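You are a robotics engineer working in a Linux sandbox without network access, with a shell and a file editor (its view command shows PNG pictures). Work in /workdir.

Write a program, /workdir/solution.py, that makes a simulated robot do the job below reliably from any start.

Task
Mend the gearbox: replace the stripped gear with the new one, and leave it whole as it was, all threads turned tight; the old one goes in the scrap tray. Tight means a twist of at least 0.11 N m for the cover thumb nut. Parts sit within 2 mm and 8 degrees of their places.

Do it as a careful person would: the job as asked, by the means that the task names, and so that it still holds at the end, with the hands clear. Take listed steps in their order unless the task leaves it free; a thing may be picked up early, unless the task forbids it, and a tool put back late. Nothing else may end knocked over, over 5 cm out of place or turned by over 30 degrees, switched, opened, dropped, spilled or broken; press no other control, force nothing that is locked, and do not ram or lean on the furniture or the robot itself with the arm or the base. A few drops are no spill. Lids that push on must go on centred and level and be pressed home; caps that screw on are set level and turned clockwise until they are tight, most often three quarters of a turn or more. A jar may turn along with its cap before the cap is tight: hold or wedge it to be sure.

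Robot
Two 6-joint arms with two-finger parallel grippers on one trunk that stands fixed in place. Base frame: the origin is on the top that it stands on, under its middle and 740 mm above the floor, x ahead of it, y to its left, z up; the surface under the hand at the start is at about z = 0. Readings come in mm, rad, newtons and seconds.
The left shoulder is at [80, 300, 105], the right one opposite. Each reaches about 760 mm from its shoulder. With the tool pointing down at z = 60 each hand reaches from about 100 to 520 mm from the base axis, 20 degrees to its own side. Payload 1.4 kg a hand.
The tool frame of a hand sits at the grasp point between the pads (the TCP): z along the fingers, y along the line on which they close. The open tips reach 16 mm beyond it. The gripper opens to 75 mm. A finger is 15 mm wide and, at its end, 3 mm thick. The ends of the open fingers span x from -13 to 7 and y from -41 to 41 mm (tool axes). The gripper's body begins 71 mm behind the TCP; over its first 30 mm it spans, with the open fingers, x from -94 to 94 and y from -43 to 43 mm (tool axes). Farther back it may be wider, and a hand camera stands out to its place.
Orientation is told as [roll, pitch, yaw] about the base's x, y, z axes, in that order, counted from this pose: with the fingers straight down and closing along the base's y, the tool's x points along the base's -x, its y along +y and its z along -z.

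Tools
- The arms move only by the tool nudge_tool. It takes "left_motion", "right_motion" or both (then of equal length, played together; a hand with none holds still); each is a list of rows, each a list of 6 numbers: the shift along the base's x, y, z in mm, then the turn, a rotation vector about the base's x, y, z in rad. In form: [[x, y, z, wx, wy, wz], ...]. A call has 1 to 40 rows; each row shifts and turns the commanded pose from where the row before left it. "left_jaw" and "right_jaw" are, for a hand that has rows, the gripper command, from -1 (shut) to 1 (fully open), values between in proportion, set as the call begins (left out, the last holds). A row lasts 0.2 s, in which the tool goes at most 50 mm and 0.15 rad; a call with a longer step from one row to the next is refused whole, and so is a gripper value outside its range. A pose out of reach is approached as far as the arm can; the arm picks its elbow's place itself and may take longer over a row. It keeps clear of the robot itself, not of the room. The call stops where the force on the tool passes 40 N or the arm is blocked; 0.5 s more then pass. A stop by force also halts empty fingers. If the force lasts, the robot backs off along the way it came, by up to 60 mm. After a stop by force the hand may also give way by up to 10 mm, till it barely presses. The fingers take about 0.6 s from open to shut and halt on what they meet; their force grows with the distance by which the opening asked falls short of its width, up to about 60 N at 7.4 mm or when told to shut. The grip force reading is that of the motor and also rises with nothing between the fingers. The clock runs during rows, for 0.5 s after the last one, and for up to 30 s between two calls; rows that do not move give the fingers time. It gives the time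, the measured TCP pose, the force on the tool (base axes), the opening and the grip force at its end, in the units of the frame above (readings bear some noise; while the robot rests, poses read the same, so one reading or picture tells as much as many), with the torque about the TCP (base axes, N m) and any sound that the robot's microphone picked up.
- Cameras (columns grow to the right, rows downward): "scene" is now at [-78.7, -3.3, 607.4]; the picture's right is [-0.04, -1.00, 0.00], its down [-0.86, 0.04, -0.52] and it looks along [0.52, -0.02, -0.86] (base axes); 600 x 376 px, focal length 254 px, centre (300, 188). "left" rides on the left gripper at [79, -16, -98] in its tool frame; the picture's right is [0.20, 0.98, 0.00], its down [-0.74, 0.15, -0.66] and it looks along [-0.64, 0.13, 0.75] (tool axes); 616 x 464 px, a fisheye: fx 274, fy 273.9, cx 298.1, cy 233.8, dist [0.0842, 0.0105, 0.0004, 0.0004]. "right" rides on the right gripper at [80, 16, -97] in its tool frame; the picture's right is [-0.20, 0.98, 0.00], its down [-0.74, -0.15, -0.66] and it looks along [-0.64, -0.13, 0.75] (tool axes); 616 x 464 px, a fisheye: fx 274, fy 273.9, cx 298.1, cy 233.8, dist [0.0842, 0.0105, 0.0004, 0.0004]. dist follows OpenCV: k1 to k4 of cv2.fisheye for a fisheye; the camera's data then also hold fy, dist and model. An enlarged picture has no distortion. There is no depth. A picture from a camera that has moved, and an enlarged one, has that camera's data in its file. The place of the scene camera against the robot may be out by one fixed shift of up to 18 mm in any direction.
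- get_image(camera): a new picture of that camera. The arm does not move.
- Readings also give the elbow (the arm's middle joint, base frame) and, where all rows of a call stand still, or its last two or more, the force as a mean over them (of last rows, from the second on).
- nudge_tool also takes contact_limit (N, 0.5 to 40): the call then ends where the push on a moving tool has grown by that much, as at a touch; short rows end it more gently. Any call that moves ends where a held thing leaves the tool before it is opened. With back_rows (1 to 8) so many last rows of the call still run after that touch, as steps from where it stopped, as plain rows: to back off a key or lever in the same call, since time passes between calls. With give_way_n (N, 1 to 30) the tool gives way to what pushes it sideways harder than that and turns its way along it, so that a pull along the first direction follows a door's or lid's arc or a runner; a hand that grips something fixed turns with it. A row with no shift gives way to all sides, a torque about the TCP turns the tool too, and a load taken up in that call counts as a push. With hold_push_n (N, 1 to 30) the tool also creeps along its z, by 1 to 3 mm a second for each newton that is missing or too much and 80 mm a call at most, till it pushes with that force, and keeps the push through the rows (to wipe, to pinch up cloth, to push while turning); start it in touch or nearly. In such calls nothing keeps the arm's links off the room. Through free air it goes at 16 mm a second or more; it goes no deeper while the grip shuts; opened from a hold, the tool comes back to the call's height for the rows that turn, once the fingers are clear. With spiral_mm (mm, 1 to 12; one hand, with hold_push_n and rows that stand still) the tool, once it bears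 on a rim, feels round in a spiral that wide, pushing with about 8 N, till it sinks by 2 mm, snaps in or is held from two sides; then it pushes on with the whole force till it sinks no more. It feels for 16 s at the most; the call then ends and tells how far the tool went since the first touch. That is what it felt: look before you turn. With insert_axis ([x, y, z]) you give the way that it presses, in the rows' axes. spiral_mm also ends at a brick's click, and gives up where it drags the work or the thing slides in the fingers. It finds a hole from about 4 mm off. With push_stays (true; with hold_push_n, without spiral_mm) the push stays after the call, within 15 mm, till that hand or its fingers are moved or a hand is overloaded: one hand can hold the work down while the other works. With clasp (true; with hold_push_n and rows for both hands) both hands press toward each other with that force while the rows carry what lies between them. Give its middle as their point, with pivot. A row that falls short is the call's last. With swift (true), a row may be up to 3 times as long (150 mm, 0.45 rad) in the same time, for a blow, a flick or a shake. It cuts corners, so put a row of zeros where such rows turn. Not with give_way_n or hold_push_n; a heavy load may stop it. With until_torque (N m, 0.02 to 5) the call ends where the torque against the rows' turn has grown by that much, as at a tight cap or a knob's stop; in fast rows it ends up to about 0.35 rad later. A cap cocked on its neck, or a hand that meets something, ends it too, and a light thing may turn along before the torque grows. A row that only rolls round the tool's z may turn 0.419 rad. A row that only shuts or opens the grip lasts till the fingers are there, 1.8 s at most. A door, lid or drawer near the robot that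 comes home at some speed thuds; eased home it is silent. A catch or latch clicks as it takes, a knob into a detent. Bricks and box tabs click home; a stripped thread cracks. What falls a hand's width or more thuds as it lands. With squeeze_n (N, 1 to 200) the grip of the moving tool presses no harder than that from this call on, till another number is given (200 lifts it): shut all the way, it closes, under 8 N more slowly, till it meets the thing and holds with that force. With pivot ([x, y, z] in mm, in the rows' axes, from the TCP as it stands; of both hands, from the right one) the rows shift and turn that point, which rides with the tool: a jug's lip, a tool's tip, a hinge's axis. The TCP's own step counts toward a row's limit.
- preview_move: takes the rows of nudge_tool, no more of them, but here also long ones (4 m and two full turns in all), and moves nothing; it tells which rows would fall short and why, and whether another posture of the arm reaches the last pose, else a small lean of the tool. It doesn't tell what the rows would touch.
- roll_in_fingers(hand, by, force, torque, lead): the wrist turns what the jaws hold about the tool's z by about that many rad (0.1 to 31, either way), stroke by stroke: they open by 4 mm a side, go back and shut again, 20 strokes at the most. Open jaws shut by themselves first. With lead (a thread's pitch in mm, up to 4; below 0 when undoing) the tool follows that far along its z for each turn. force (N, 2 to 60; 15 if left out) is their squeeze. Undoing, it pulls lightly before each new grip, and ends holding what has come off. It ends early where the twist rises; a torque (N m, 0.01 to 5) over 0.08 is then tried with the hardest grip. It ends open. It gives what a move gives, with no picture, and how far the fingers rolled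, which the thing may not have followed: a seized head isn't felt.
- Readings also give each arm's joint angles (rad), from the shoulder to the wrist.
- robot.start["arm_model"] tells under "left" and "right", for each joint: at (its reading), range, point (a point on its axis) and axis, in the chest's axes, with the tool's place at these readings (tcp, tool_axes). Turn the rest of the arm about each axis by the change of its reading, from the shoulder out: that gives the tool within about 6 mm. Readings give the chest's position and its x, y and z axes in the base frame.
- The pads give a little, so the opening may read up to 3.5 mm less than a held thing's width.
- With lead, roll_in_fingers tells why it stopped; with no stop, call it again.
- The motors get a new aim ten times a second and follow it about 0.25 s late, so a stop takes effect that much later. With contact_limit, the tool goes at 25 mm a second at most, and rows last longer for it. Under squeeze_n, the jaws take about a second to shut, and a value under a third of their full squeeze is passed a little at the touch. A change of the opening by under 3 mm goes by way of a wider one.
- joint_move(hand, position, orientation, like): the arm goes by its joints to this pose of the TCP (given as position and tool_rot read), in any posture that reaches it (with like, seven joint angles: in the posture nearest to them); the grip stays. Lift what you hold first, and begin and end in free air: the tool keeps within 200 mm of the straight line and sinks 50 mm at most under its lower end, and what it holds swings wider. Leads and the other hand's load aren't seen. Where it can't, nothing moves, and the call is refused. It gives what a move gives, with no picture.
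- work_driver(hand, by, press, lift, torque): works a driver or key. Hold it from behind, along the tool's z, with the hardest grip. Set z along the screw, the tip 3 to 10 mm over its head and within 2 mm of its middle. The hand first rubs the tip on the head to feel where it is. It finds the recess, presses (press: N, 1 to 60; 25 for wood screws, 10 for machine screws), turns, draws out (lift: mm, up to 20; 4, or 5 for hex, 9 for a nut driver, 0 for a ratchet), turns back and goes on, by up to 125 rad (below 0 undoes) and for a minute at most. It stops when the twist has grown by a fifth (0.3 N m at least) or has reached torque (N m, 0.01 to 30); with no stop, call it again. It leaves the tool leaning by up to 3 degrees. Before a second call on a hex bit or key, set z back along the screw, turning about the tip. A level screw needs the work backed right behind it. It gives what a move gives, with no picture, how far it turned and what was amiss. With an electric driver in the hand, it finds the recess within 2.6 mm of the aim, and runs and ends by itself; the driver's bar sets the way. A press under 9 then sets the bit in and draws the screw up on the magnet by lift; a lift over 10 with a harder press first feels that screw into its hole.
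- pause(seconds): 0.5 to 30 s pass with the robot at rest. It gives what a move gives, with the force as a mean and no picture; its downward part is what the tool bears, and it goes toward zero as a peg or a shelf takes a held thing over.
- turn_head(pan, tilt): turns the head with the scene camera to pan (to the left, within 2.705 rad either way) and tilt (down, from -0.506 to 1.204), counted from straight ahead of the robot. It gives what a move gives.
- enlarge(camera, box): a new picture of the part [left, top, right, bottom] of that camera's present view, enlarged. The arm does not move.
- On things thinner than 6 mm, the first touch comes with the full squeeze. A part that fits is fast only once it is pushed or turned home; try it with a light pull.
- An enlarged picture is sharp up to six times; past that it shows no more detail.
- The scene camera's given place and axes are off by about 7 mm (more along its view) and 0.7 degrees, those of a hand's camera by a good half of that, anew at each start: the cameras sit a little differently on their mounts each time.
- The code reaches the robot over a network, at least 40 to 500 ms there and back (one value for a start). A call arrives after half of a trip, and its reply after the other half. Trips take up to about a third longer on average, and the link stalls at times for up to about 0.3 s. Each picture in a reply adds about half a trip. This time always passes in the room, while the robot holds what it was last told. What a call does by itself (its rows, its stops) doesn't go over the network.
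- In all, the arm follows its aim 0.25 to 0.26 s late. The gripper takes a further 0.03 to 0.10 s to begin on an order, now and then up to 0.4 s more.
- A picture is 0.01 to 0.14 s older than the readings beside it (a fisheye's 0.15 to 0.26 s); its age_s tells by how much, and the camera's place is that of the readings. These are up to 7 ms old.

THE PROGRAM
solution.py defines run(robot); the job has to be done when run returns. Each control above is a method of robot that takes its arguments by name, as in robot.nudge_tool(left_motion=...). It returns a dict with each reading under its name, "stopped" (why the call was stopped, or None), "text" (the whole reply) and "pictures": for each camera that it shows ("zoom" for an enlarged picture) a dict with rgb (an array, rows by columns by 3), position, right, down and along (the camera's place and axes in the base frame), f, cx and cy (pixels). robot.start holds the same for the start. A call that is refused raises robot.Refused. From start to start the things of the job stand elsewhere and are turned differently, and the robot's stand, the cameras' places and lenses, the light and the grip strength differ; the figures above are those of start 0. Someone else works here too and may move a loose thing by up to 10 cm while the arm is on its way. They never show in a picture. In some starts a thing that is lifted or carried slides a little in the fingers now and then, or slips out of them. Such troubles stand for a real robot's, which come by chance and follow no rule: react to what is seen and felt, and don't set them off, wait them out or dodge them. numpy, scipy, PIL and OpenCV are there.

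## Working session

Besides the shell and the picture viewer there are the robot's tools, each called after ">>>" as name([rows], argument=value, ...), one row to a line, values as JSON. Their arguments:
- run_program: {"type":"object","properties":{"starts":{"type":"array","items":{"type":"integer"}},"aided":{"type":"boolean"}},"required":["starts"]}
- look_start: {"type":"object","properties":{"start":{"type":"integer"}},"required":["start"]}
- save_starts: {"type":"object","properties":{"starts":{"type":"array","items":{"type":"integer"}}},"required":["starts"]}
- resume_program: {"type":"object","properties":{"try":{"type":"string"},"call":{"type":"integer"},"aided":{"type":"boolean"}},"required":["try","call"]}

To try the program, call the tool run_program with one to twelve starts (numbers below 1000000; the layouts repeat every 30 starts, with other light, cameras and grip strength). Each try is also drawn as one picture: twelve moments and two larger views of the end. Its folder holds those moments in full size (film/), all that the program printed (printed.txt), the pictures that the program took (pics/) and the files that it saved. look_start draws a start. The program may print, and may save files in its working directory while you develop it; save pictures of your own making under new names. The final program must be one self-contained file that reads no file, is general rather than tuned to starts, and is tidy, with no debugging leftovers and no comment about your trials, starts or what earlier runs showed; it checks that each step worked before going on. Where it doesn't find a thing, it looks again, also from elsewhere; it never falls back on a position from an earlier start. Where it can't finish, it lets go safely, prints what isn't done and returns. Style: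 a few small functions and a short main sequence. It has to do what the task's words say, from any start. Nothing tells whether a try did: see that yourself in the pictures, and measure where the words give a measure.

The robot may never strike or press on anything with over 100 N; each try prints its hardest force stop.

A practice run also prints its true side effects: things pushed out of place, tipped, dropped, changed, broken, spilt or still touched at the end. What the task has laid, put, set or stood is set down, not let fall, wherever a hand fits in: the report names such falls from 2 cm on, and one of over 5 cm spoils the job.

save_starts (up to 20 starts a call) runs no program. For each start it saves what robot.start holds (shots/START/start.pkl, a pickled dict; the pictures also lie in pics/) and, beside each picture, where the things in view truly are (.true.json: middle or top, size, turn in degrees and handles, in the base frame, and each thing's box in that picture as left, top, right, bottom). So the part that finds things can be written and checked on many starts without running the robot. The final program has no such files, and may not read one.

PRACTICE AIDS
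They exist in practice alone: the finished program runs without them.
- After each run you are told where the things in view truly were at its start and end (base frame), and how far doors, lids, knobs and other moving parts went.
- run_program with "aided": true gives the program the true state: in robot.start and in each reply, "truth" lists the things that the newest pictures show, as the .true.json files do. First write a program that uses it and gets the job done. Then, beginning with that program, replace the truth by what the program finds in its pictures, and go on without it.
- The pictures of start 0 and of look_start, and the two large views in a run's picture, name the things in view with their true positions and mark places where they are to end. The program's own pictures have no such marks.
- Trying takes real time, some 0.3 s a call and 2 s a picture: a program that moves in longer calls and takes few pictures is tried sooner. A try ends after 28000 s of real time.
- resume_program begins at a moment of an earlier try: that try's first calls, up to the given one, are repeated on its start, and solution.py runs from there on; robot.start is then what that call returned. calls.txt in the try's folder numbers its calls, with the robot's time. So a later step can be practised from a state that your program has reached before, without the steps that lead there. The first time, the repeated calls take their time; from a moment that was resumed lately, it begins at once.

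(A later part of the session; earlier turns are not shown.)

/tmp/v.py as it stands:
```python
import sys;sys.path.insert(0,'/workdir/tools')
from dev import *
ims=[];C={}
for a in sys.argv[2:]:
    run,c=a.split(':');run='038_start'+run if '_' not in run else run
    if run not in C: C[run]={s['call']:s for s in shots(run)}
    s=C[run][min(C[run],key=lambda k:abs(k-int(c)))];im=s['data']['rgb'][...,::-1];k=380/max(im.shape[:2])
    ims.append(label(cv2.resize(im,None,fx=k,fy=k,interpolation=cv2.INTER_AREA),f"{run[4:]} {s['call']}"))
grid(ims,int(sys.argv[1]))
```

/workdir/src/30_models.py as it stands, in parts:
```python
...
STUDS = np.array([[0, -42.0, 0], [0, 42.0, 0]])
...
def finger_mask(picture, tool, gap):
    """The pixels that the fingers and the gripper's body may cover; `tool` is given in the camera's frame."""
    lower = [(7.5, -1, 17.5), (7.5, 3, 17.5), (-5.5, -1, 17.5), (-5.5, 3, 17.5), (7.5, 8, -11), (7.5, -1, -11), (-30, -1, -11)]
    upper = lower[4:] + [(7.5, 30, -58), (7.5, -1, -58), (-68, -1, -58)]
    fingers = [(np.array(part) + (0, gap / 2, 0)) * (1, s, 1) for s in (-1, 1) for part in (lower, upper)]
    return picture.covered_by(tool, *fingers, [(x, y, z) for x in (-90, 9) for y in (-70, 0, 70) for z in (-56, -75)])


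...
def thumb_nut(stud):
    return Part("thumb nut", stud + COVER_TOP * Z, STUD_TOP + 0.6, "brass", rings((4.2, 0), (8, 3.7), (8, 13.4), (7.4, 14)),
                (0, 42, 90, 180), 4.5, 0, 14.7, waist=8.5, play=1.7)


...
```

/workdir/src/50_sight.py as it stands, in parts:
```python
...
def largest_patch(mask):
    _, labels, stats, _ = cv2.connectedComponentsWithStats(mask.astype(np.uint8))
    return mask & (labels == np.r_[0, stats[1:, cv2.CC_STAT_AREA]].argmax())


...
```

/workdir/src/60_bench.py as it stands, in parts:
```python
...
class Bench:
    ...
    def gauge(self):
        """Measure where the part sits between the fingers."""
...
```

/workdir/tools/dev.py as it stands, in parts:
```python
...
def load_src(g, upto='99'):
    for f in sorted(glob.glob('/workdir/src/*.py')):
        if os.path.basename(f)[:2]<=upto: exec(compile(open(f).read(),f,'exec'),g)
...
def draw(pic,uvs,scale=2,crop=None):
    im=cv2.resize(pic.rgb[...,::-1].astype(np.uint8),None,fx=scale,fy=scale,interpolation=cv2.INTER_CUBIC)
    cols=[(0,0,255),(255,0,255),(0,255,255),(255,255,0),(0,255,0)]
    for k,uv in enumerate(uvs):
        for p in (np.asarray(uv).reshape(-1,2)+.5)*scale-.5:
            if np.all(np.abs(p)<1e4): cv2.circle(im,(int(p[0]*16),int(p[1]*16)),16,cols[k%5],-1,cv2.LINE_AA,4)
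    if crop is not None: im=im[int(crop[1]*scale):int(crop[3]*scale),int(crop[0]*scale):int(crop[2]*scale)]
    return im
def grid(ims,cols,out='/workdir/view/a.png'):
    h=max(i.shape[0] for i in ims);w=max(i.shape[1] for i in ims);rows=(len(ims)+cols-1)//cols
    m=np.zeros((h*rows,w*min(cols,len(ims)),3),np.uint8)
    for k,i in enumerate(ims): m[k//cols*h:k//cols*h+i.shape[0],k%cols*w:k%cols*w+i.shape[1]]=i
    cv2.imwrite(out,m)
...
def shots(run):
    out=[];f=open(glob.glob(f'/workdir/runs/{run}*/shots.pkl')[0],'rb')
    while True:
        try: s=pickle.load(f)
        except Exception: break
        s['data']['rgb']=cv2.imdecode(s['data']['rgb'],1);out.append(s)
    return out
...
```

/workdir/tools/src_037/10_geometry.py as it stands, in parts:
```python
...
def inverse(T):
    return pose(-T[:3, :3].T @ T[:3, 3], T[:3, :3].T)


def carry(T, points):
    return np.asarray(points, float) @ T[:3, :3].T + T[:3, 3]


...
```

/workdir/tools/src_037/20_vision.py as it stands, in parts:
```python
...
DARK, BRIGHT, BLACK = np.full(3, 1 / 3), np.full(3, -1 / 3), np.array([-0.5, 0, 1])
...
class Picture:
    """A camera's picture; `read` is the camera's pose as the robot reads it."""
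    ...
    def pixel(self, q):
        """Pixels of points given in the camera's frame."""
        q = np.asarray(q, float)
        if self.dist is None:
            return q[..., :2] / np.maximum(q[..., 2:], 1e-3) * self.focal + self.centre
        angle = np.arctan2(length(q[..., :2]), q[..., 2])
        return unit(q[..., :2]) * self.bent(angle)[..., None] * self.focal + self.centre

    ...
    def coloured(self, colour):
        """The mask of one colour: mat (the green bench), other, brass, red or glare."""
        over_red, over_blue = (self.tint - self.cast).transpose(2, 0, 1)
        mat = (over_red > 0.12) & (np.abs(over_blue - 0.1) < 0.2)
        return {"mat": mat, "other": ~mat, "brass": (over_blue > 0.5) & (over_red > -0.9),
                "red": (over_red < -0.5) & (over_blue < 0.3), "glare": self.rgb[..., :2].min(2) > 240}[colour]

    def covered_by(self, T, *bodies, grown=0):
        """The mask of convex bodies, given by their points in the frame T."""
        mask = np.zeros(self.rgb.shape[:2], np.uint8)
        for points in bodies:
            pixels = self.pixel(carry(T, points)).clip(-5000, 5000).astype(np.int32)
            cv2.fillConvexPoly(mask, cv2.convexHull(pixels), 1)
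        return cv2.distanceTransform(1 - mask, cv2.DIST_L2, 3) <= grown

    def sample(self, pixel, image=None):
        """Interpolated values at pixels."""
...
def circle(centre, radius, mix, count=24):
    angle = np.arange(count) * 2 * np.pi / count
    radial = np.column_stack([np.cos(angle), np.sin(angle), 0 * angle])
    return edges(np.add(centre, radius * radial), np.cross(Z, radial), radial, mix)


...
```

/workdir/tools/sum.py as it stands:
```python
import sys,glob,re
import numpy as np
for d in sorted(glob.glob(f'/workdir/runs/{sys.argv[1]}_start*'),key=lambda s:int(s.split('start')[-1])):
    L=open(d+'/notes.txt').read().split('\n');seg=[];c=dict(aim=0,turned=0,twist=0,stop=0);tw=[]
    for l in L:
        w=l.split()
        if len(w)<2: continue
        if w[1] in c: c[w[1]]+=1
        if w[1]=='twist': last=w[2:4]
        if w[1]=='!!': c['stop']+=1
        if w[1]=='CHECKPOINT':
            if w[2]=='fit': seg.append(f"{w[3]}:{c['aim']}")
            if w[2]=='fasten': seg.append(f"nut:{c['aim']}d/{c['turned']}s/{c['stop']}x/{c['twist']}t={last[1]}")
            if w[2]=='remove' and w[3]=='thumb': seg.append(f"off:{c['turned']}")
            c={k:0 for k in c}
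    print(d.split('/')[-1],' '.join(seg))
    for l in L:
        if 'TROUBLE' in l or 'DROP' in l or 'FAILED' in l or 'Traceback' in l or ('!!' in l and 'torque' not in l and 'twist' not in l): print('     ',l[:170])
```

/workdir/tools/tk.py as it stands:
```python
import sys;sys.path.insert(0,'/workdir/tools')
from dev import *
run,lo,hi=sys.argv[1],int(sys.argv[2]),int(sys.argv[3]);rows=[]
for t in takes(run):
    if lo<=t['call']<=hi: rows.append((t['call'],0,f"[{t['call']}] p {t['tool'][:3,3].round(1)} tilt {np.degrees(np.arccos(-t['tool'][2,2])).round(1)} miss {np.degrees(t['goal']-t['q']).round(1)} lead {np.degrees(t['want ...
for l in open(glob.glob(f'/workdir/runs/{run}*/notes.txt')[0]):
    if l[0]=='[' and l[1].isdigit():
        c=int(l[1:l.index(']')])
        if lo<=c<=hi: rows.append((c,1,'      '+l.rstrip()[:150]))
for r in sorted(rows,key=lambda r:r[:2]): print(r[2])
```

```bash
cd /workdir; python3 tools/sum.py 040 | cut -c1-150; grep -A14 "DROP new" runs/040_start52/notes.txt | cut -c1-170
```

```text
040_start33 off:11 off:11 new:4 output:1 cover:1 nut:1d/11s/3x/15t=0.33 nut:1d/11s/2x/26t=0.35
      [125] DROP thumb nut 0.86 [-69.14  33.87 109.85]
      [127] TROUBLE remove the thumb nut slipped out of the fingers TRUE [-68  34   7]t0 [-83 -16   7]t0
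      [163] DROP output gear 0.8 [-83.    45.97 103.46]
      [165] TROUBLE remove the output gear slipped out of the fingers TRUE [-108   61    9]t114
      [185] DROP stripped gear 0.8 [ 93.32  -6.54 106.9 ]
      [186]    !! None {'heard': 'thud'}
      [187] TROUBLE discard the stripped gear slipped out of the fingers TRUE [95 -6 11]t0
      [414] DROP thumb nut 0.2 [-67.52 -22.69 105.66]
      [415]    !! None {'heard': 'thud'}
      [416] TROUBLE fasten the thumb nut slipped out of the fingers TRUE [-68  34   7]t0 [-68 -21   7]t0
040_start46 off:11 off:11 new:1 output:1 cover:1 nut:1d/13s/5x/23t=0.28 nut:1d/11s/1x/6t=0.34
      [174] DROP stripped gear 0.64 [ 84.47  24.14 106.29]
      [176] TROUBLE discard the stripped gear slipped out of the fingers TRUE [149  31  11]t0
      [203]    !! None {'right hand out of reach, approached as far as the arm can': "row 5 (row 5: the arm would meet the robot's body; short by 29.0
      [204]    !! None {'right hand out of reach, approached as far as the arm can': "row 1 (row 1: the arm would meet the robot's body; short by 30.0
      [205]    !! None {'right hand out of reach, approached as far as the arm can': "row 1 (row 1: the arm would meet the robot's body; short by 31.0
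      [206]    !! None {'right hand out of reach, approached as far as the arm can': "row 3 (row 3: the arm would meet the robot's body; short by 4.0 
      [233] TROUBLE discard the fingertips did not find the bench beside the stripped gear TRUE [149  31  11]t0
      [264]    !! None {'right hand out of reach, approached as far as the arm can': "row 4 (row 4: the arm would meet the robot's body; short by 6.0 
      [265]    !! None {'right hand out of reach, approached as far as the arm can': "row 1 (row 1: the arm would meet the robot's body; short by 29.0
      [266]    !! None {'right hand out of reach, approached as far as the arm can': "row 1 (row 1: the arm would meet the robot's body; short by 30.0
      [267]    !! None {'right hand out of reach, approached as far as the arm can': "row 3 (row 3: the arm would meet the robot's body; short by 7.0 
      [454] DROP thumb nut 0.09 [-66.39  52.27 105.57]
      [455]    !! None {'heard': 'thud'}
      [456] TROUBLE fasten the thumb nut slipped out of the fingers TRUE [-80  17   7]t0 [-67  54   7]t0
040_start47 off:11 off:11 new:1 output:2 cover:1 nut:2d/10s/1x/10t=0.25 nut:24d/11s/4x/19t=0.29
      [173] DROP stripped gear 0.97 [114.09 -35.87 109.08]
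      [174]    !! None {'heard': 'thud'}
      [175] TROUBLE discard the stripped gear slipped out of the fingers TRUE [114 -33  11]t0
      [247] DROP new gear 0.56 [-68.35 -38.78 116.97]
      [248]    !! None {'heard': 'thud'}
      [249] TROUBLE fit the new gear slipped out of the fingers TRUE [-64  20   7]t180
      [345] DROP output gear 0.2 [-59.5   62.77 104.78]
      [346]    !! None {'heard': 'thud'}
      [347] TROUBLE fit the output gear slipped out of the fingers TRUE [-61  61  14]t0
      [925] TROUBLE fasten the thumb nut does not find its place TRUE [  3  40 108]t83 [  0 -42  87]t0
      [945] DROP thumb nut 0.12 [-70.18 -11.22 108.38]
      [946]    !! None {'heard': 'thud'}
      [947] TROUBLE fasten the thumb nut slipped out of the fingers TRUE [-70 -11   7]t90 [  0 -42  87]t0
040_start49 off:11 off:11 new:1 output:1 cover:1 nut:1d/10s/1x/8t=0.42 nut:1d/11s/2x/17t=0.32
      [64] DROP thumb nut 0.88 [-69.34 -20.53 109.96]
      [66] TROUBLE remove the thumb nut slipped out of the fingers TRUE [ 0 42 87]t0 [-70 -21   7]t0
      [164] DROP output gear 0.91 [-73.59 -68.96 103.59]
      [165]    !! None {'heard': 'thud'}
      [166] TROUBLE remove the output gear slipped out of the fingers TRUE [-69 -75  14]t0
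040_start50 off:11 off:11 new:2 output:1 cover:3 nut:1d/11s/2x/12t=0.32 nut:1d/12s/2x/9t=0.32
      [120] DROP thumb nut 0.99 [-70.7   85.36 109.18]
      [121]    !! None {'heard': 'thud'}
      [122] TROUBLE remove the thumb nut slipped out of the fingers TRUE [-69  85   7]t0 [ 77 -15   7]t0
      [175] DROP stripped gear 0.86 [-92.42   3.2  107.2 ]
      [176]    !! None {'heard': 'thud'}
      [177] TROUBLE discard the stripped gear slipped out of the fingers TRUE [-88   3  11]t0
      [312] TROUBLE fit the fingers missed the output gear TRUE [ 77 -62  16]t0
040_start52 off:11 off:11
      [126] DROP thumb nut 0.92 [-72.8   -3.3  109.87]
      [127]    !! None {'heard': 'thud'}
      [128] TROUBLE remove the thumb nut slipped out of the fingers TRUE [-72  -2   7]t0 [-82  38   7]t0
      [164] DROP output gear 0.79 [-63.69  66.75 105.8 ]
      [165]    !! None {'heard': 'thud'}
      [166] TROUBLE remove the output gear slipped out of the fingers TRUE [-62  66  14]t0
      [217] DROP new gear 0.14 [ 36.69 197.56 101.3 ]
      [218]    !! None {'heard': 'thud'}
      [219] TROUBLE fit the new gear slipped out of the fingers TRUE [ 29 195  13]t31
      [297] TROUBLE fit the new gear was not found TRUE [ 29 195  13]t31
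      [372] TROUBLE fit the new gear was not found TRUE [ 29 195  13]t31
      [452] TROUBLE fit the new gear was not found TRUE [ 29 195  13]t31
      [529] TROUBLE fit the new gear was not found TRUE [ 29 195  13]t31
      [605] TROUBLE fit the new gear was not found TRUE [ 29 195  13]t31
      [605] FAILED the new gear was not found
[217] DROP new gear 0.14 [ 36.69 197.56 101.3 ]
[218]    !! None {'heard': 'thud'}
[219] TROUBLE fit the new gear slipped out of the fingers TRUE [ 29 195  13]t31
[223] look 0.65 [-0.27  0.82  0.3  -0.07 -0.03  0.36]
[224] SITS? new gear TRUE [ 29 195  13]t31
[224] sits [0. 0. 0.] inf
[231] identify new gear [ 30.63 200.15  -1.1 ] 4.0 1.06 [1.22 1.46 1.49] TRUE [ 29 195  13]t31
[234] identify new gear [-91.84 358.87  15.52] 116.0 0.51 [0.78 0.8  0.84] TRUE [ 29 195  13]t31
[235] identify new gear [ 30.17 196.44  12.08] 178.0 0.94 [1.   1.   1.04] TRUE [ 29 195  13]t31
[242] identify new gear [ 31.05 199.52  -0.57] 4.0 0.91 [1.04 1.38 1.4 ] TRUE [ 29 195  13]t31
[246] identify new gear [ 27.93 192.61   9.07] 121.0 0.75 [0.75 0.75 0.78] TRUE [ 29 195  13]t31
[251] identify new gear [-82.77 337.16  15.64] 131.0 5.39 [5.58 6.07 7.13] TRUE [ 29 195  13]t31
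[256] identify new gear [ 42.27 351.5   17.4 ] 125.0 2.49 [2.62 2.62 2.73] TRUE [ 29 195  13]t31
[257] identify new gear [ 76.2  351.85  14.04] 124.0 3.03 [3.19 3.22 3.23] TRUE [ 29 195  13]t31
[258] identify new gear [154.89 350.89  15.44] 124.0 3.78 [3.97 4.11 4.11] TRUE [ 29 195  13]t31
```

```bash
cd /workdir; python3 tools/tk.py 040_start50 298 324 | cut -c1-150; echo; grep -n "identify\|hover\|grip\|closed\|gauge\|touch\|set down\|CHECK" runs/040_start47/notes.txt | awk -F'[][]' '$2>560 && $2<720' | cut -c1-190 | head -30; grep "new gear" runs/040_start46/notes.txt | cut -c1-180 | head
```

```text
[298] p [  0.5   0.8 130.6] tilt 1.6 miss [-0.1  0.1  0.4  0.  -0.1 -0.1] lead [-0.1  0.6 -0.6  0.3  0.2 -0.2] F [-3. -4. -2.]
      [298] CHECKPOINT fit new gear t 659.2 real 04:32:48
      [298] grip 0.0 [90.  0.] [ 0.31 31.51]
[299] p [ 78.8 -59.   71.4] tilt 0.8 miss [-0.6  0.4  0.2 -0.  -0.6 -0.1] lead [ 0.1  0.6  0.5 -0.3 -0.2  0.2] F [-1.  0.  1.]
      [300] hover output gear [ 76.87 -62.24   1.77] by [-1.67  0.68  1.76  2.43 -0.72 -1.2 ] 0.18 TRUE [ 77 -62  14]t0
[301] p [ 76.6 -61.5  61.7] tilt 0.3 miss [ 0.   0.4 -0.1 -0.1  0.   0.1] lead [-0.1  0.1  0.5 -0.3  0.2  0.2] F [-6. -1. -0.]
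[302] p [ 77.2 -61.3  57. ] tilt 0.4 miss [ 0.   0.3 -0.3  0.4 -0.  -0.1] lead [ 0.1  0.5  0.4 -0.4  0.2  0.3] F [5. 4. 3.]
[303] p [ 76.2 -61.5  26.1] tilt 0.1 miss [-0.  -0.  -0.2  0.1 -0.1 -0.1] lead [ 0.1  0.7  0.5 -0.3  0.2  0.2] F [5. 2. 2.]
[304] p [ 75.9 -60.6  23.2] tilt 0.4 miss [-0.2 -0.3  0.2 -0.3 -0.1 -0.1] lead [ 0.1  0.7  0.5 -0.3  0.2  0.2] F [-2. -0.  2.]
[305] p [ 76.3 -61.2  23.1] tilt 0.2 miss [-0.  -0.1  0.3 -0.5 -0.  -0.1] lead [ 0.1  0.7  0.5 -0.3  0.2  0.2] F [0. 1. 2.]
[306] p [ 76.3 -61.2  22.8] tilt 0.2 miss [-0.   0.   0.6 -0.8 -0.  -0.1] lead [ 0.1  0.7  0.5 -0.3  0.2  0.2] F [ 1. -1.  3.]
[307] p [ 76.  -61.3  21.4] tilt 0.2 miss [-0.   0.2  0.5 -0.9 -0.  -0.1] lead [ 0.1  0.7  0.5 -0.3  0.2  0.2] F [ 0. -0.  5.]
[308] p [ 75.8 -60.8  21.3] tilt 0.1 miss [-0.1  0.4  0.6 -1.1 -0.1 -0.1] lead [ 0.1  0.7  0.5 -0.3  0.2  0.2] F [-0. -1.  5.]
[309] p [ 76.2 -61.7  21.2] tilt 0.2 miss [ 0.   0.4  1.  -1.6  0.  -0. ] lead [ 0.1  0.7  0.5 -0.3  0.2  0.2] F [3. 2. 7.]
      [309] touch True -3.05 [2.6 2.  7.2]
[310] p [ 76.3 -60.6  24.2] tilt 0.2 miss [ 0.   0.1  0.1 -0.5 -0.   0.1] lead [ 0.1 -0.7 -0.5  0.3  0.2  0.2] F [-2. -1. -2.]
[311] p [ 76.5 -60.7  24.3] tilt 0.2 miss [ 0.1  0.1  0.2 -0.5 -0.   0.1] lead [ 0.1 -0.7 -0.5  0.5  0.2  0.2] F [-2. -1. -2.]
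      [311] closed 24.7 12.4
[312] p [ 76.7 -60.7  24.5] tilt 0.1 miss [ 0.   0.2  0.2 -0.4 -0.1  0.1] lead [ 0.1 -0.7 -0.5  0.5  0.2  0.2] F [-2. -1. -2.]
      [312] TROUBLE fit the fingers missed the output gear TRUE [ 77 -62  16]t0
[313] p [ 77.7 -61.1  25.6] tilt 0.0 miss [ 0.1  0.   0.3 -0.2  0.1  0.1] lead [ 0.  -0.7 -0.4  0.2  0.2 -0.1] F [-2. -1. -3.]
[314] p [ 78.6 -60.9 129.1] tilt 0.5 miss [ 0.   0.3 -0.2  0.4 -0.1 -0.1] lead [-0.1 -0.7 -0.4  0.2 -0.  -0.2] F [-3.  0. -3.]
[315] p [  0.7 -20.9 128.3] tilt 0.4 miss [ 0.5  0.1 -0.1 -0.1  0.4  0.6] lead [ 0.1 -0.7  0.4 -0.2 -0.2  0.3] F [5. 2. 2.]
      [316] look 0.79 [ 1.18 -0.87 -0.04 -0.13  0.14 -0.31]
      [317] SITS? output gear TRUE [ 77 -62  14]t0
      [317] sits [2.27 3.25 0.  ] 0.4255725951719369
[318] p [  77.4 -182.1  129. ] tilt 0.1 miss [-0.4 -0.1  0.3 -0.2  0.1 -0.2] lead [-0.2 -0.1  0.4 -0.2  0.2 -0.3] F [2. 2. 2.]
      [320] identify output gear [ 77.85 -64.84   3.55] 3.0 0.24 [0.79 0.8  0.83] TRUE [ 77 -62  14]t0
      [320] grip 0.0 [90.  0.] [ 0.31 35.03]
[321] p [ 77.5 -67.1  72.4] tilt 0.2 miss [ 0.4  0.5 -0.5  0.2  0.1  0.1] lead [ 0.2  0.5  0.4 -0.2 -0.2  0.3] F [ 0. -1.  1.]
      [322] hover output gear [ 77.33 -62.34   3.48] by [-0.51  2.49 -0.07 -0.24 -0.35 -0.64] 0.09 TRUE [ 77 -62  14]t0
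[323] p [ 76.9 -62.1  57.3] tilt 0.5 miss [ 0.1 -0.4 -0.3  0.2  0.1  0.1] lead [ 0.2  0.7  0.4 -0.2 -0.2  0.3] F [6. 2. 1.]
[324] p [ 76.1 -60.2  57.7] tilt 0.3 miss [-0.2 -0.1  0.  -0.2  0.  -0.1] lead [ 0.3 -0.5  0.3 -0.2  0.1  0.4] F [8. 3. 2.]

265:[566] gauge [ 1.97  0.01 18.89] by [0. 0. 0. 0. 0. 0.] inf at [ 0.02 42.35 98.93] TRUE [  2  41 107]t89 [  0 -42  87]t0
275:[583] gauge [ 1.97  0.01 18.89] by [0. 0. 0. 0. 0. 0.] inf at [  2.98  40.79 100.98] TRUE [  5  39 109]t89 [  0 -42  87]t0
285:[599] gauge [ 1.97  0.01 18.89] by [0. 0. 0. 0. 0. 0.] inf at [  2.17  43.24 100.54] TRUE [  4  42 108]t89 [  0 -42  87]t0
287:[602] gauge [ 1.97  0.01 18.77] by [0. 0. 0. 0. 0. 0.] inf at [ 0.68 41.8  97.54] TRUE [  3  40 105]t89 [  0 -42  87]t0
298:[620] gauge [ 1.97  0.01 18.77] by [0. 0. 0. 0. 0. 0.] inf at [  1.31  40.54 100.57] TRUE [  3  39 108]t89 [  0 -42  87]t0
306:[629] gauge [ 1.97  0.01 18.77] by [0. 0. 0. 0. 0. 0.] inf at [ -0.32  42.39 100.76] TRUE [  2  41 108]t89 [  0 -42  87]t0
316:[646] gauge [ 1.97  0.01 18.77] by [0. 0. 0. 0. 0. 0.] inf at [ 2.2  41.17 99.66] TRUE [  4  40 107]t89 [  0 -42  87]t0
326:[663] gauge [ 1.97  0.01 18.77] by [0. 0. 0. 0. 0. 0.] inf at [ 2.61 41.06 99.77] TRUE [  4  40 107]t89 [  0 -42  87]t0
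328:[666] gauge [ 1.97  0.01 18.77] by [0. 0. 0. 0. 0. 0.] inf at [-1.72 42.44 97.89] TRUE [  0  41 106]t89 [  0 -42  87]t0
339:[687] gauge [ 1.97  0.01 18.77] by [0. 0. 0. 0. 0. 0.] inf at [ 0.77 41.87 99.43] TRUE [  3  41 107]t89 [  0 -42  87]t0
349:[704] gauge [ 1.97  0.01 18.77] by [0. 0. 0. 0. 0. 0.] inf at [-0.76 42.8  99.62] TRUE [  1  42 107]t89 [  0 -42  87]t0
[337] identify new gear [25.39 86.26  1.09] 3.0 0.24 [0.5  0.54 0.59] TRUE [25 87 10]t12
[338] identify new gear [-90.1  361.64  16.02] 116.0 1.05 [1.17 1.39 1.43] TRUE [25 87 10]t12
[341] identify new gear [24.1  86.08  1.06] 5.0 0.25 [0.52 0.69 0.76] TRUE [25 87 10]t12
[343] hover new gear [24.99 85.49  3.05] by [ 0.9  -0.59  1.99 -0.89 -0.28  0.18] 0.3 TRUE [25 87 10]t12
[372] seat new gear [-0.23 -0.04 -0.01] [2.78 2.34 5.46] TRUE [ 0 -1 62]t2
[374] CHECKPOINT fit new gear t 791.8 real 04:37:23
```

```bash
cd /workdir; grep -h " hover " runs/040*/notes.txt | sed -E 's/\[[0-9]+\] hover ([a-z]+) .*\] ([0-9.inf]+) TRUE(.*)/\1 \2 \3/' | sort | awk '{k=$1; s[k]=s[k]" "$2} END{for(k in s) print k, s[k]}'; grep -h " hover " runs/03[57]*/notes.txt | sed -E 's/\[[0-9]+\] hover ([a-z]+) .*\] ([0-9.inf]+) TRUE(.*)/\1 \2 \3/' | sort | awk '{k=$1; s[k]=s[k]" "$2} END{for(k in s) print k, s[k]}'; echo gauges; grep -h " gauge " runs/040*/notes.txt runs/037*/notes.txt | sed -E 's/.*\] ([0-9.inf]+) at.*/\1/' | sort -n | uniq -c | tr '\n' ';' | tr -s ' '; echo; awk -F'[][]' '$2>535 && $2<570' runs/040_start47/notes.txt | cut -c1-170
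```

```text
new  0.13 0.13 0.14 0.16 0.18 0.19 0.27 0.3 2.36
thumb  0.05 0.06 0.06 0.07 0.07 0.07 0.07 0.08 0.08 0.08 0.09 0.1 0.11 0.13 0.38 0.44 inf
output  0.08 0.09 0.1 0.1 0.18 0.18 0.19 0.44
stripped  0.23 0.23 0.26 0.27 0.27 0.34 0.4 0.44 3.18
cover  0.07 0.07 0.1 0.11 0.14
new  0.05 0.06 0.06 0.09 0.1 0.1 0.11 0.11 0.11 0.12 0.12 0.13 0.14 0.14 0.15 0.16 0.16 0.16 0.17 0.17 0.17 0.17 0.18 0.18 0.18 0.19 0.2 0.2 0.21 0.22 0.22 0.22 0.23 0.23 0.25 0.25 0.28 0.29 inf inf
thumb  0.05 0.05 0.05 0.06 0.06 0.06 0.06 0.06 0.06 0.06 0.06 0.06 0.06 0.06 0.07 0.07 0.07 0.07 0.07 0.07 0.07 0.07 0.07 0.07 0.07 0.07 0.07 0.07 0.07 0.08 0.08 0.08 0.08 0.08 0.08 0.08 0.08 0.08 0.08 0.08 0.09 0.09 0.09 0.09 0.11 0.11
output  0.11 0.15 0.15 0.15 0.16 0.17 0.17 0.17 0.17 0.18 0.18 0.18 0.19 0.19 0.19 0.19 0.19 0.19 0.19 0.19 0.2 0.2 0.2 0.2
cover  0.06 0.07 0.07 0.07 0.08 0.08 0.08 0.08 0.1 0.1 0.11 0.11 0.11 0.11 0.11 0.12 0.12 0.13 0.14 0.18 0.28 0.31 0.42 inf
gauges
 37 inf; 1 0.04; 2 0.05; 3 0.06; 9 0.07; 10 0.08; 6 0.09; 9 0.1; 12 0.11; 13 0.12; 7 0.13; 6 0.14; 5 0.15; 2 0.16; 3 0.17; 1 0.18; 2 0.19; 3 0.2; 3 0.21; 1 0.22; 1 0.29; 1 0.32; 1 0.4; 1 0.71; 2 0.72; 1 0.74; 2 0.75; 3 0.76; 3 0.77; 1 0.78; 1 0.79; 5 0.8; 3 0.82; 3 0.83; 1 0.85; 1 0.88; 2 0.89; 4 0.9; 1 0.91; 5 0.94; 11 0.95; 12 0.96; 6 0.97;
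[538] touch True 1.22 [1.2 0.6 4.7]
[540] closed 14.3 14.7
[543] look 0.53 [-0.68  0.5   0.34 -0.03  0.27  0.18]
[544] gauge [ 1.97  0.01 18.89] by [0. 0. 0. 0. 0. 0.] inf at [ -1.66  41.63 102.05] TRUE [  0  40 110]t89 [  0 -42  87]t0
[546] look 0.55 [-0.16  0.39  0.05 -0.03 -0.01  0.03]
[547] gauge [ 1.97  0.01 18.89] by [0. 0. 0. 0. 0. 0.] inf at [-0.73 42.65 98.81] TRUE [  1  41 107]t89 [  0 -42  87]t0
[549] look 0.55 [-0.33  0.14 -0.03  0.05 -0.04  0.1 ]
[551] look 0.53 [ 0.15  0.14  0.13 -0.   -0.06 -0.02]
[555] look 0.51 [ 0.14  0.33 -0.25  0.06 -0.05 -0.02]
[559] look 0.52 [ 0.29 -1.04 -0.43 -0.2   0.04 -0.06]
[559] aim [0. 0. 0.] at [ 0.19 -0.91  1.95] 109.55
[560] dip [ 1.05  0.27 -0.94] [-1.9 -1.9  2.7]
[561] look 0.53 [-0.31  0.18  0.81  0.12 -0.08  0.04]
[561] landed [ 0.77  0.49 -0.14] 109.54 TRUE [ 3 41 94]t89 [  0 -42  87]t0
[563] pull [-0.58  0.28 14.09] [-1.  -1.5 -2.9]
[565] look 0.53 [ 1.1  -1.11 -0.82 -0.16  0.09 -0.27]
[566] gauge [ 1.97  0.01 18.89] by [0. 0. 0. 0. 0. 0.] inf at [ 0.02 42.35 98.93] TRUE [  2  41 107]t89 [  0 -42  87]t0
[568] look 0.53 [ 0.11  0.83  0.71 -0.04  0.03  0.09]
```

```bash
cd /workdir; grep -c "gauge.* inf at" runs/040*/notes.txt runs/037*/notes.txt | tr '\n' ' '; echo; awk -F'[][]' '$2>522 && $2<539' runs/040_start47/notes.txt | cut -c1-170;  grep -H " hover " runs/040*/notes.txt | grep -E "\] (0\.[3-9][0-9]*|inf|[1-9]\.[0-9]*) TRUE" | cut -c1-190; python3 /tmp/v.py 4 040_start47:530 040_start47:544 040_start52:231 040_start52:246
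```

```text
runs/040_start33/notes.txt:0 runs/040_start46/notes.txt:2 runs/040_start47/notes.txt:31 runs/040_start49/notes.txt:0 runs/040_start50/notes.txt:2 runs/040_start52/notes.txt:0 runs/037_start31/notes.txt:0 runs/037_start34/notes.txt:0 runs/037_start37/notes.txt:2 runs/037_start38/notes.txt:0 runs/037_start40/notes.txt:0 runs/037_start44/notes.txt:0 runs/037_start46/notes.txt:0 runs/037_start47/notes.txt:0 runs/037_start53/notes.txt:0 runs/037_start56/notes.txt:0 runs/037_start57/notes.txt:0 runs/037_start58/notes.txt:0 
[523] twist 30.0 0.13 1.55 14.3
[524] twist 35.0 0.12 1.12 13.7
[525] twist 40.0 0.19 1.86 13.6
[526] twist 45.0 0.25 1.86 13.6
[527] twist 50.0 0.25 2.21 13.6
[529] CHECKPOINT fasten thumb nut t 1042.9 real 04:42:48
[529] grip 0.1 [120.   0.] [ 0.41 39.12]
[531] hover thumb nut [-90.64  40.22  -1.64] by [-10.31  10.04  -0.77   0.35  -0.64   0.29] 0.38 TRUE [-90  39   7]t90 [  0 -42  87]t0
[538] touch True 1.22 [1.2 0.6 4.7]
runs/040_start33/notes.txt:[197] hover stripped gear [96.04 -5.3   3.03] by [ 1.03 -3.55  2.93 -0.22 -0.58  1.27] 0.44 TRUE [95 -6 11]t0
runs/040_start33/notes.txt:[318] hover output gear [-92.44  49.27  11.31] by [ 2.92 -7.3   1.68 -0.04 -0.12  1.78] 0.44 TRUE [-108   61    9]t114
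runs/040_start46/notes.txt:[227] hover stripped gear [149.22  30.78   6.6 ] by [-1.57 -1.4   2.46  0.32 -0.34  1.4 ] 0.34 TRUE [149  31  11]t0
runs/040_start46/notes.txt:[295] hover stripped gear [150.92  29.78   5.36] by [ 0.36  1.46  0.91  0.53 -0.03  0.32] 0.4 TRUE [150  28  11]t0
runs/040_start46/notes.txt:[343] hover new gear [24.99 85.49  3.05] by [ 0.9  -0.59  1.99 -0.89 -0.28  0.18] 0.3 TRUE [25 87 10]t12
runs/040_start47/notes.txt:[268] hover new gear [-81.68  33.98   9.75] by [-18.25  10.83  -0.42   0.27   0.14   0.03] 2.36 TRUE [-64  20   7]t180
runs/040_start47/notes.txt:[531] hover thumb nut [-90.64  40.22  -1.64] by [-10.31  10.04  -0.77   0.35  -0.64   0.29] 0.38 TRUE [-90  39   7]t90 [  0 -42  87]t0
runs/040_start47/notes.txt:[934] hover thumb nut [-79.95 -20.36   1.8 ] by [ 0.24 -2.41 -1.77  0.35 -1.51 -2.02] 0.44 TRUE [-80 -19   7]t90 [  0 -42  87]t0
runs/040_start47/notes.txt:[983] hover thumb nut [-81.39 -18.63   0.48] by [0. 0. 0. 0. 0. 0.] inf TRUE [-95  37   7]t0 [  0 -42  87]t0
runs/040_start50/notes.txt:[202] hover stripped gear [-90.49   7.55   0.08] by [-3.52  0.91  1.57  0.33  0.37  0.48] 3.18 TRUE [-88   3  11]t0
```

View /workdir/view/a.png

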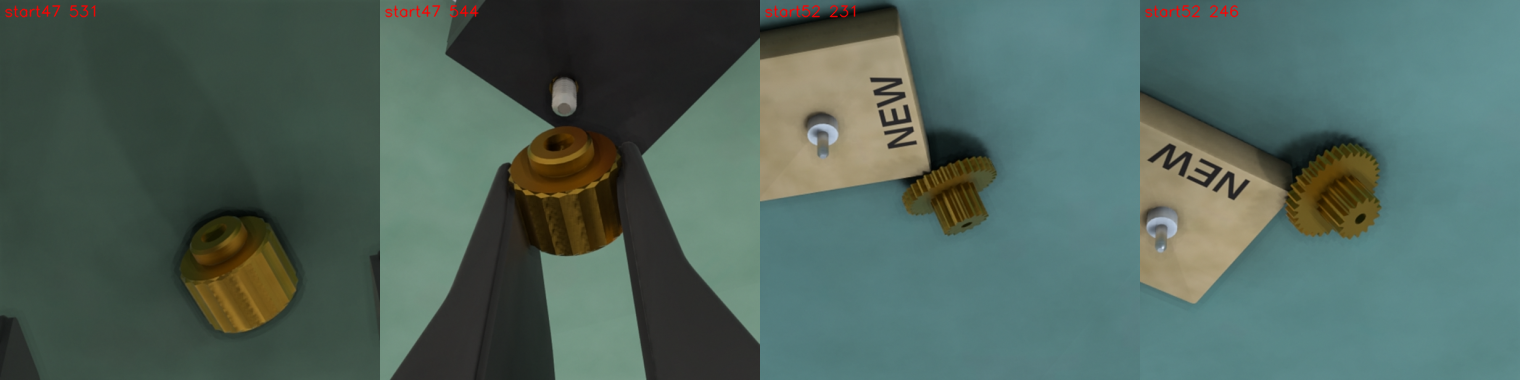

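```bash
cd /workdir; grep -H "gauge.* inf at" runs/040_start{46,50}/notes.txt runs/037_start37/notes.txt | cut -c1-180; python3 tools/tk.py 040_start46 196 208 | cut -c1-160;  python3 tools/tk.py 040_start46 226 234 | cut -c1-160
```

```text
runs/040_start46/notes.txt:[596] gauge [ 0.78 -0.   20.24] by [0. 0. 0. 0. 0. 0.] inf at [-0.25 42.89 98.08] TRUE [  0  42 105]t1 [  0 -42  87]t0
runs/040_start46/notes.txt:[599] gauge [ 0.78 -0.   20.24] by [0. 0. 0. 0. 0. 0.] inf at [-0.28 42.83 96.72] TRUE [  0  42 104]t1 [  0 -42  87]t0
runs/040_start50/notes.txt:[425] gauge [ 1.48 -0.03 21.89] by [0. 0. 0. 0. 0. 0.] inf at [ -0.24 -43.54 100.75] TRUE [-69  85   7]t0 [  0 -43 110]t1
runs/040_start50/notes.txt:[428] gauge [ 1.48 -0.03 21.89] by [0. 0. 0. 0. 0. 0.] inf at [ -0.18 -43.05  92.71] TRUE [-69  85   7]t0 [  0 -43 102]t1
runs/037_start37/notes.txt:[329] gauge [-0.17  0.   20.75] by [0. 0. 0. 0. 0. 0.] inf at [  1.28 -40.41  99.72] TRUE [-82 -34   7]t0 [  1 -41 107]t1
runs/037_start37/notes.txt:[332] gauge [-0.17  0.   20.75] by [0. 0. 0. 0. 0. 0.] inf at [  0.82 -42.41  98.52] TRUE [-82 -34   7]t0 [  1 -43 105]t0
      [196] identify stripped gear [141.92 -17.08   0.  ] 0.0 inf [inf inf inf] TRUE
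      [197] identify stripped gear [-82.09 369.29   0.  ] 0.0 inf [inf inf inf] TRUE
      [198] identify stripped gear [201.56 156.47  17.95] 121.0 1.84 [2.41 2.6  2.75] TRUE
[200] p [ -86.9 -239.8  128.2] tilt 0.9 miss [ 0.   0.4 -0.3  0.7 -0.5 -0. ] lead [-0.2 -0.5  0.6 -0.4  0.2 -0.3] F [1. 0. 2.]
      [202] identify stripped gear [ 199.69 -139.17   20.61] 121.0 2.82 [2.83 2.86 2.91] TRUE [149  31  11]t0
[203] p [ -86.1 -202.9  126.7] tilt 1.6 miss [111.2   9.7  -5.9  -3.8  -1.2 156.3] lead [ 0.2 -0.3  0.6 -0.4 -0.2  0.3] F [-1. -4. -1.]
      [203]    !! None {'right hand out of reach, approached as far as the arm can': "row 5 (row 5: the arm would meet the robot's body; short by 29.0 mm an
[204] p [ -86.1 -202.9  126.7] tilt 1.4 miss [111.3   9.6  -5.8  -3.9  -1.1 156.4] lead [ 0.1  0.4 -0.4 -0.3 -0.1  0.2] F [-0. -2.  1.]
      [204]    !! None {'right hand out of reach, approached as far as the arm can': "row 1 (row 1: the arm would meet the robot's body; short by 30.0 mm an
[205] p [ -86.1 -202.9  126.7] tilt 1.4 miss [111.3   9.6  -5.8  -3.9  -1.1 156.4] lead [ 0.1  0.4 -0.4 -0.3 -0.1  0.2] F [ 0. -3.  1.]
      [205]    !! None {'right hand out of reach, approached as far as the arm can': "row 1 (row 1: the arm would meet the robot's body; short by 31.0 mm an
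[206] p [ -90.3 -202.3  126.8] tilt 0.5 miss [ 25.3  40.9 -31.   -9.7  -0.8 -19.8] lead [ 0.2  0.4  0.6 -0.4 -0.2 -0.2] F [ 0.  1. -2.]
      [206]    !! None {'right hand out of reach, approached as far as the arm can': "row 3 (row 3: the arm would meet the robot's body; short by 4.0 mm and
[207] p [ 119.  -124.   129.8] tilt 0.3 miss [ 0.   0.4 -0.1 -0.   0.1 -0.4] lead [ 0.1  0.4 -0.4 -0.3 -0.1 -0.2] F [-8. -1. -4.]
[226] p [149.1  32.5  59.8] tilt 0.2 miss [-0.2  0.3 -0.3 -0.2 -0.  -0.1] lead [ 0.1  0.4  0.6 -0.4  0.1  0.3] F [-5. -2. -0.]
      [227] hover stripped gear [149.22  30.78   6.6 ] by [-1.57 -1.4   2.46  0.32 -0.34  1.4 ] 0.34 TRUE [149  31  11]t0
[228] p [149.4  31.9  50.4] tilt 0.1 miss [-0.2  0.2  0.  -0.1 -0.1 -0.1] lead [ 0.  -0.5  0.6 -0.4  0.1  0.1] F [-0.  0.  1.]
[229] p [150.5  32.5  48. ] tilt 0.3 miss [-0.2  0.2  0.2 -0.1 -0.1 -0.1] lead [-0.1  0.4  0.6 -0.5 -0.1 -0.2] F [1. 0. 2.]
[230] p [150.5  30.7  45.5] tilt 0.1 miss [ 0.  -0.  -0.1  0.1 -0.1 -0.2] lead [-0.3  0.6  0.7 -0.5 -0.2 -0.3] F [-3. -0.  1.]
[231] p [151.5  31.3  40.8] tilt 0.4 miss [ 0.1  0.7  1.5 -1.7 -0.  -0.1] lead [-0.1  0.6  0.6 -0.4 -0.2 -0.1] F [5. 3. 9.]
[232] p [151.4  31.1  41.2] tilt 0.4 miss [ 0.1  0.3  0.2 -0.  -0.  -0.1] lead [-0.1  0.6  0.6 -0.1 -0.2 -0.1] F [1. 1. 5.]
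[233] p [151.4  31.1  41. ] tilt 0.4 miss [ 0.1  0.4  0.5 -0.4 -0.  -0.1] lead [-0.1  0.6  0.6 -0.4 -0.2 -0.1] F [-1.  0.  6.]
      [233] touch True 13.95 [-1.2  0.2  6.1]
      [233] TROUBLE discard the fingertips did not find the bench beside the stripped gear TRUE [149  31  11]t0
[234] p [151.2  31.6  42.3] tilt 0.5 miss [ 0.   0.   0.2 -0.3  0.3 -0. ] lead [-0.1 -0.6 -0.6  0.4 -0.   0.3] F [-3. -1. -1.]
```

```bash
cd /workdir; cat > /tmp/g.py <<'E'
import sys;sys.path.insert(0,'/workdir/tools')
from dev import *
def note(*a):pass
load_src(globals());ims=[]
for run,c in[('040_start46',596),('040_start50',425),('037_start37',329),('040_start47',544)]:
    s=[s for s in shots(run) if s['call']==c][0]
    p=Picture(s['data']);Picture.cast=s['cast'];held=s['load'][1];cam=s['camera'];part=thumb_nut(STUDS[0])
    hidden=finger_mask(p,inverse(cam),s['gap']);near=p.covered_by(inverse(cam)@held,part.hull,grown=p.focal[0]/30)
    mask=largest_patch(binary_opening(p.coloured('brass')&near&~hidden,np.ones((3,3))))
    cont=lambda m:np.vstack(cv2.findContours(m.astype(np.uint8),cv2.RETR_LIST,cv2.CHAIN_APPROX_NONE)[0] or [np.zeros((1,1,2))])[:,0]
    px=p.pixel(carry(inverse(cam)@held,part.hull));comp=circle((0,0,0),1,DARK,36)[:,:2];at=px[(px@comp.T).argmax(0)]
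    print(run,(p.sample(at,hidden)==0).sum(),mask.sum(),s['gap'])
    ims.append(cv2.resize(draw(p,[cont(mask)[::3],at,cont(hidden)[::4]],1),(380,380),interpolation=cv2.INTER_AREA))
grid(ims,4)
E
python3 /tmp/g.py
```

```text
040_start46 14 21718 14.1
040_start50 14 21794 14.2
037_start37 14 22362 14.1
040_start47 14 22929 14.3
```

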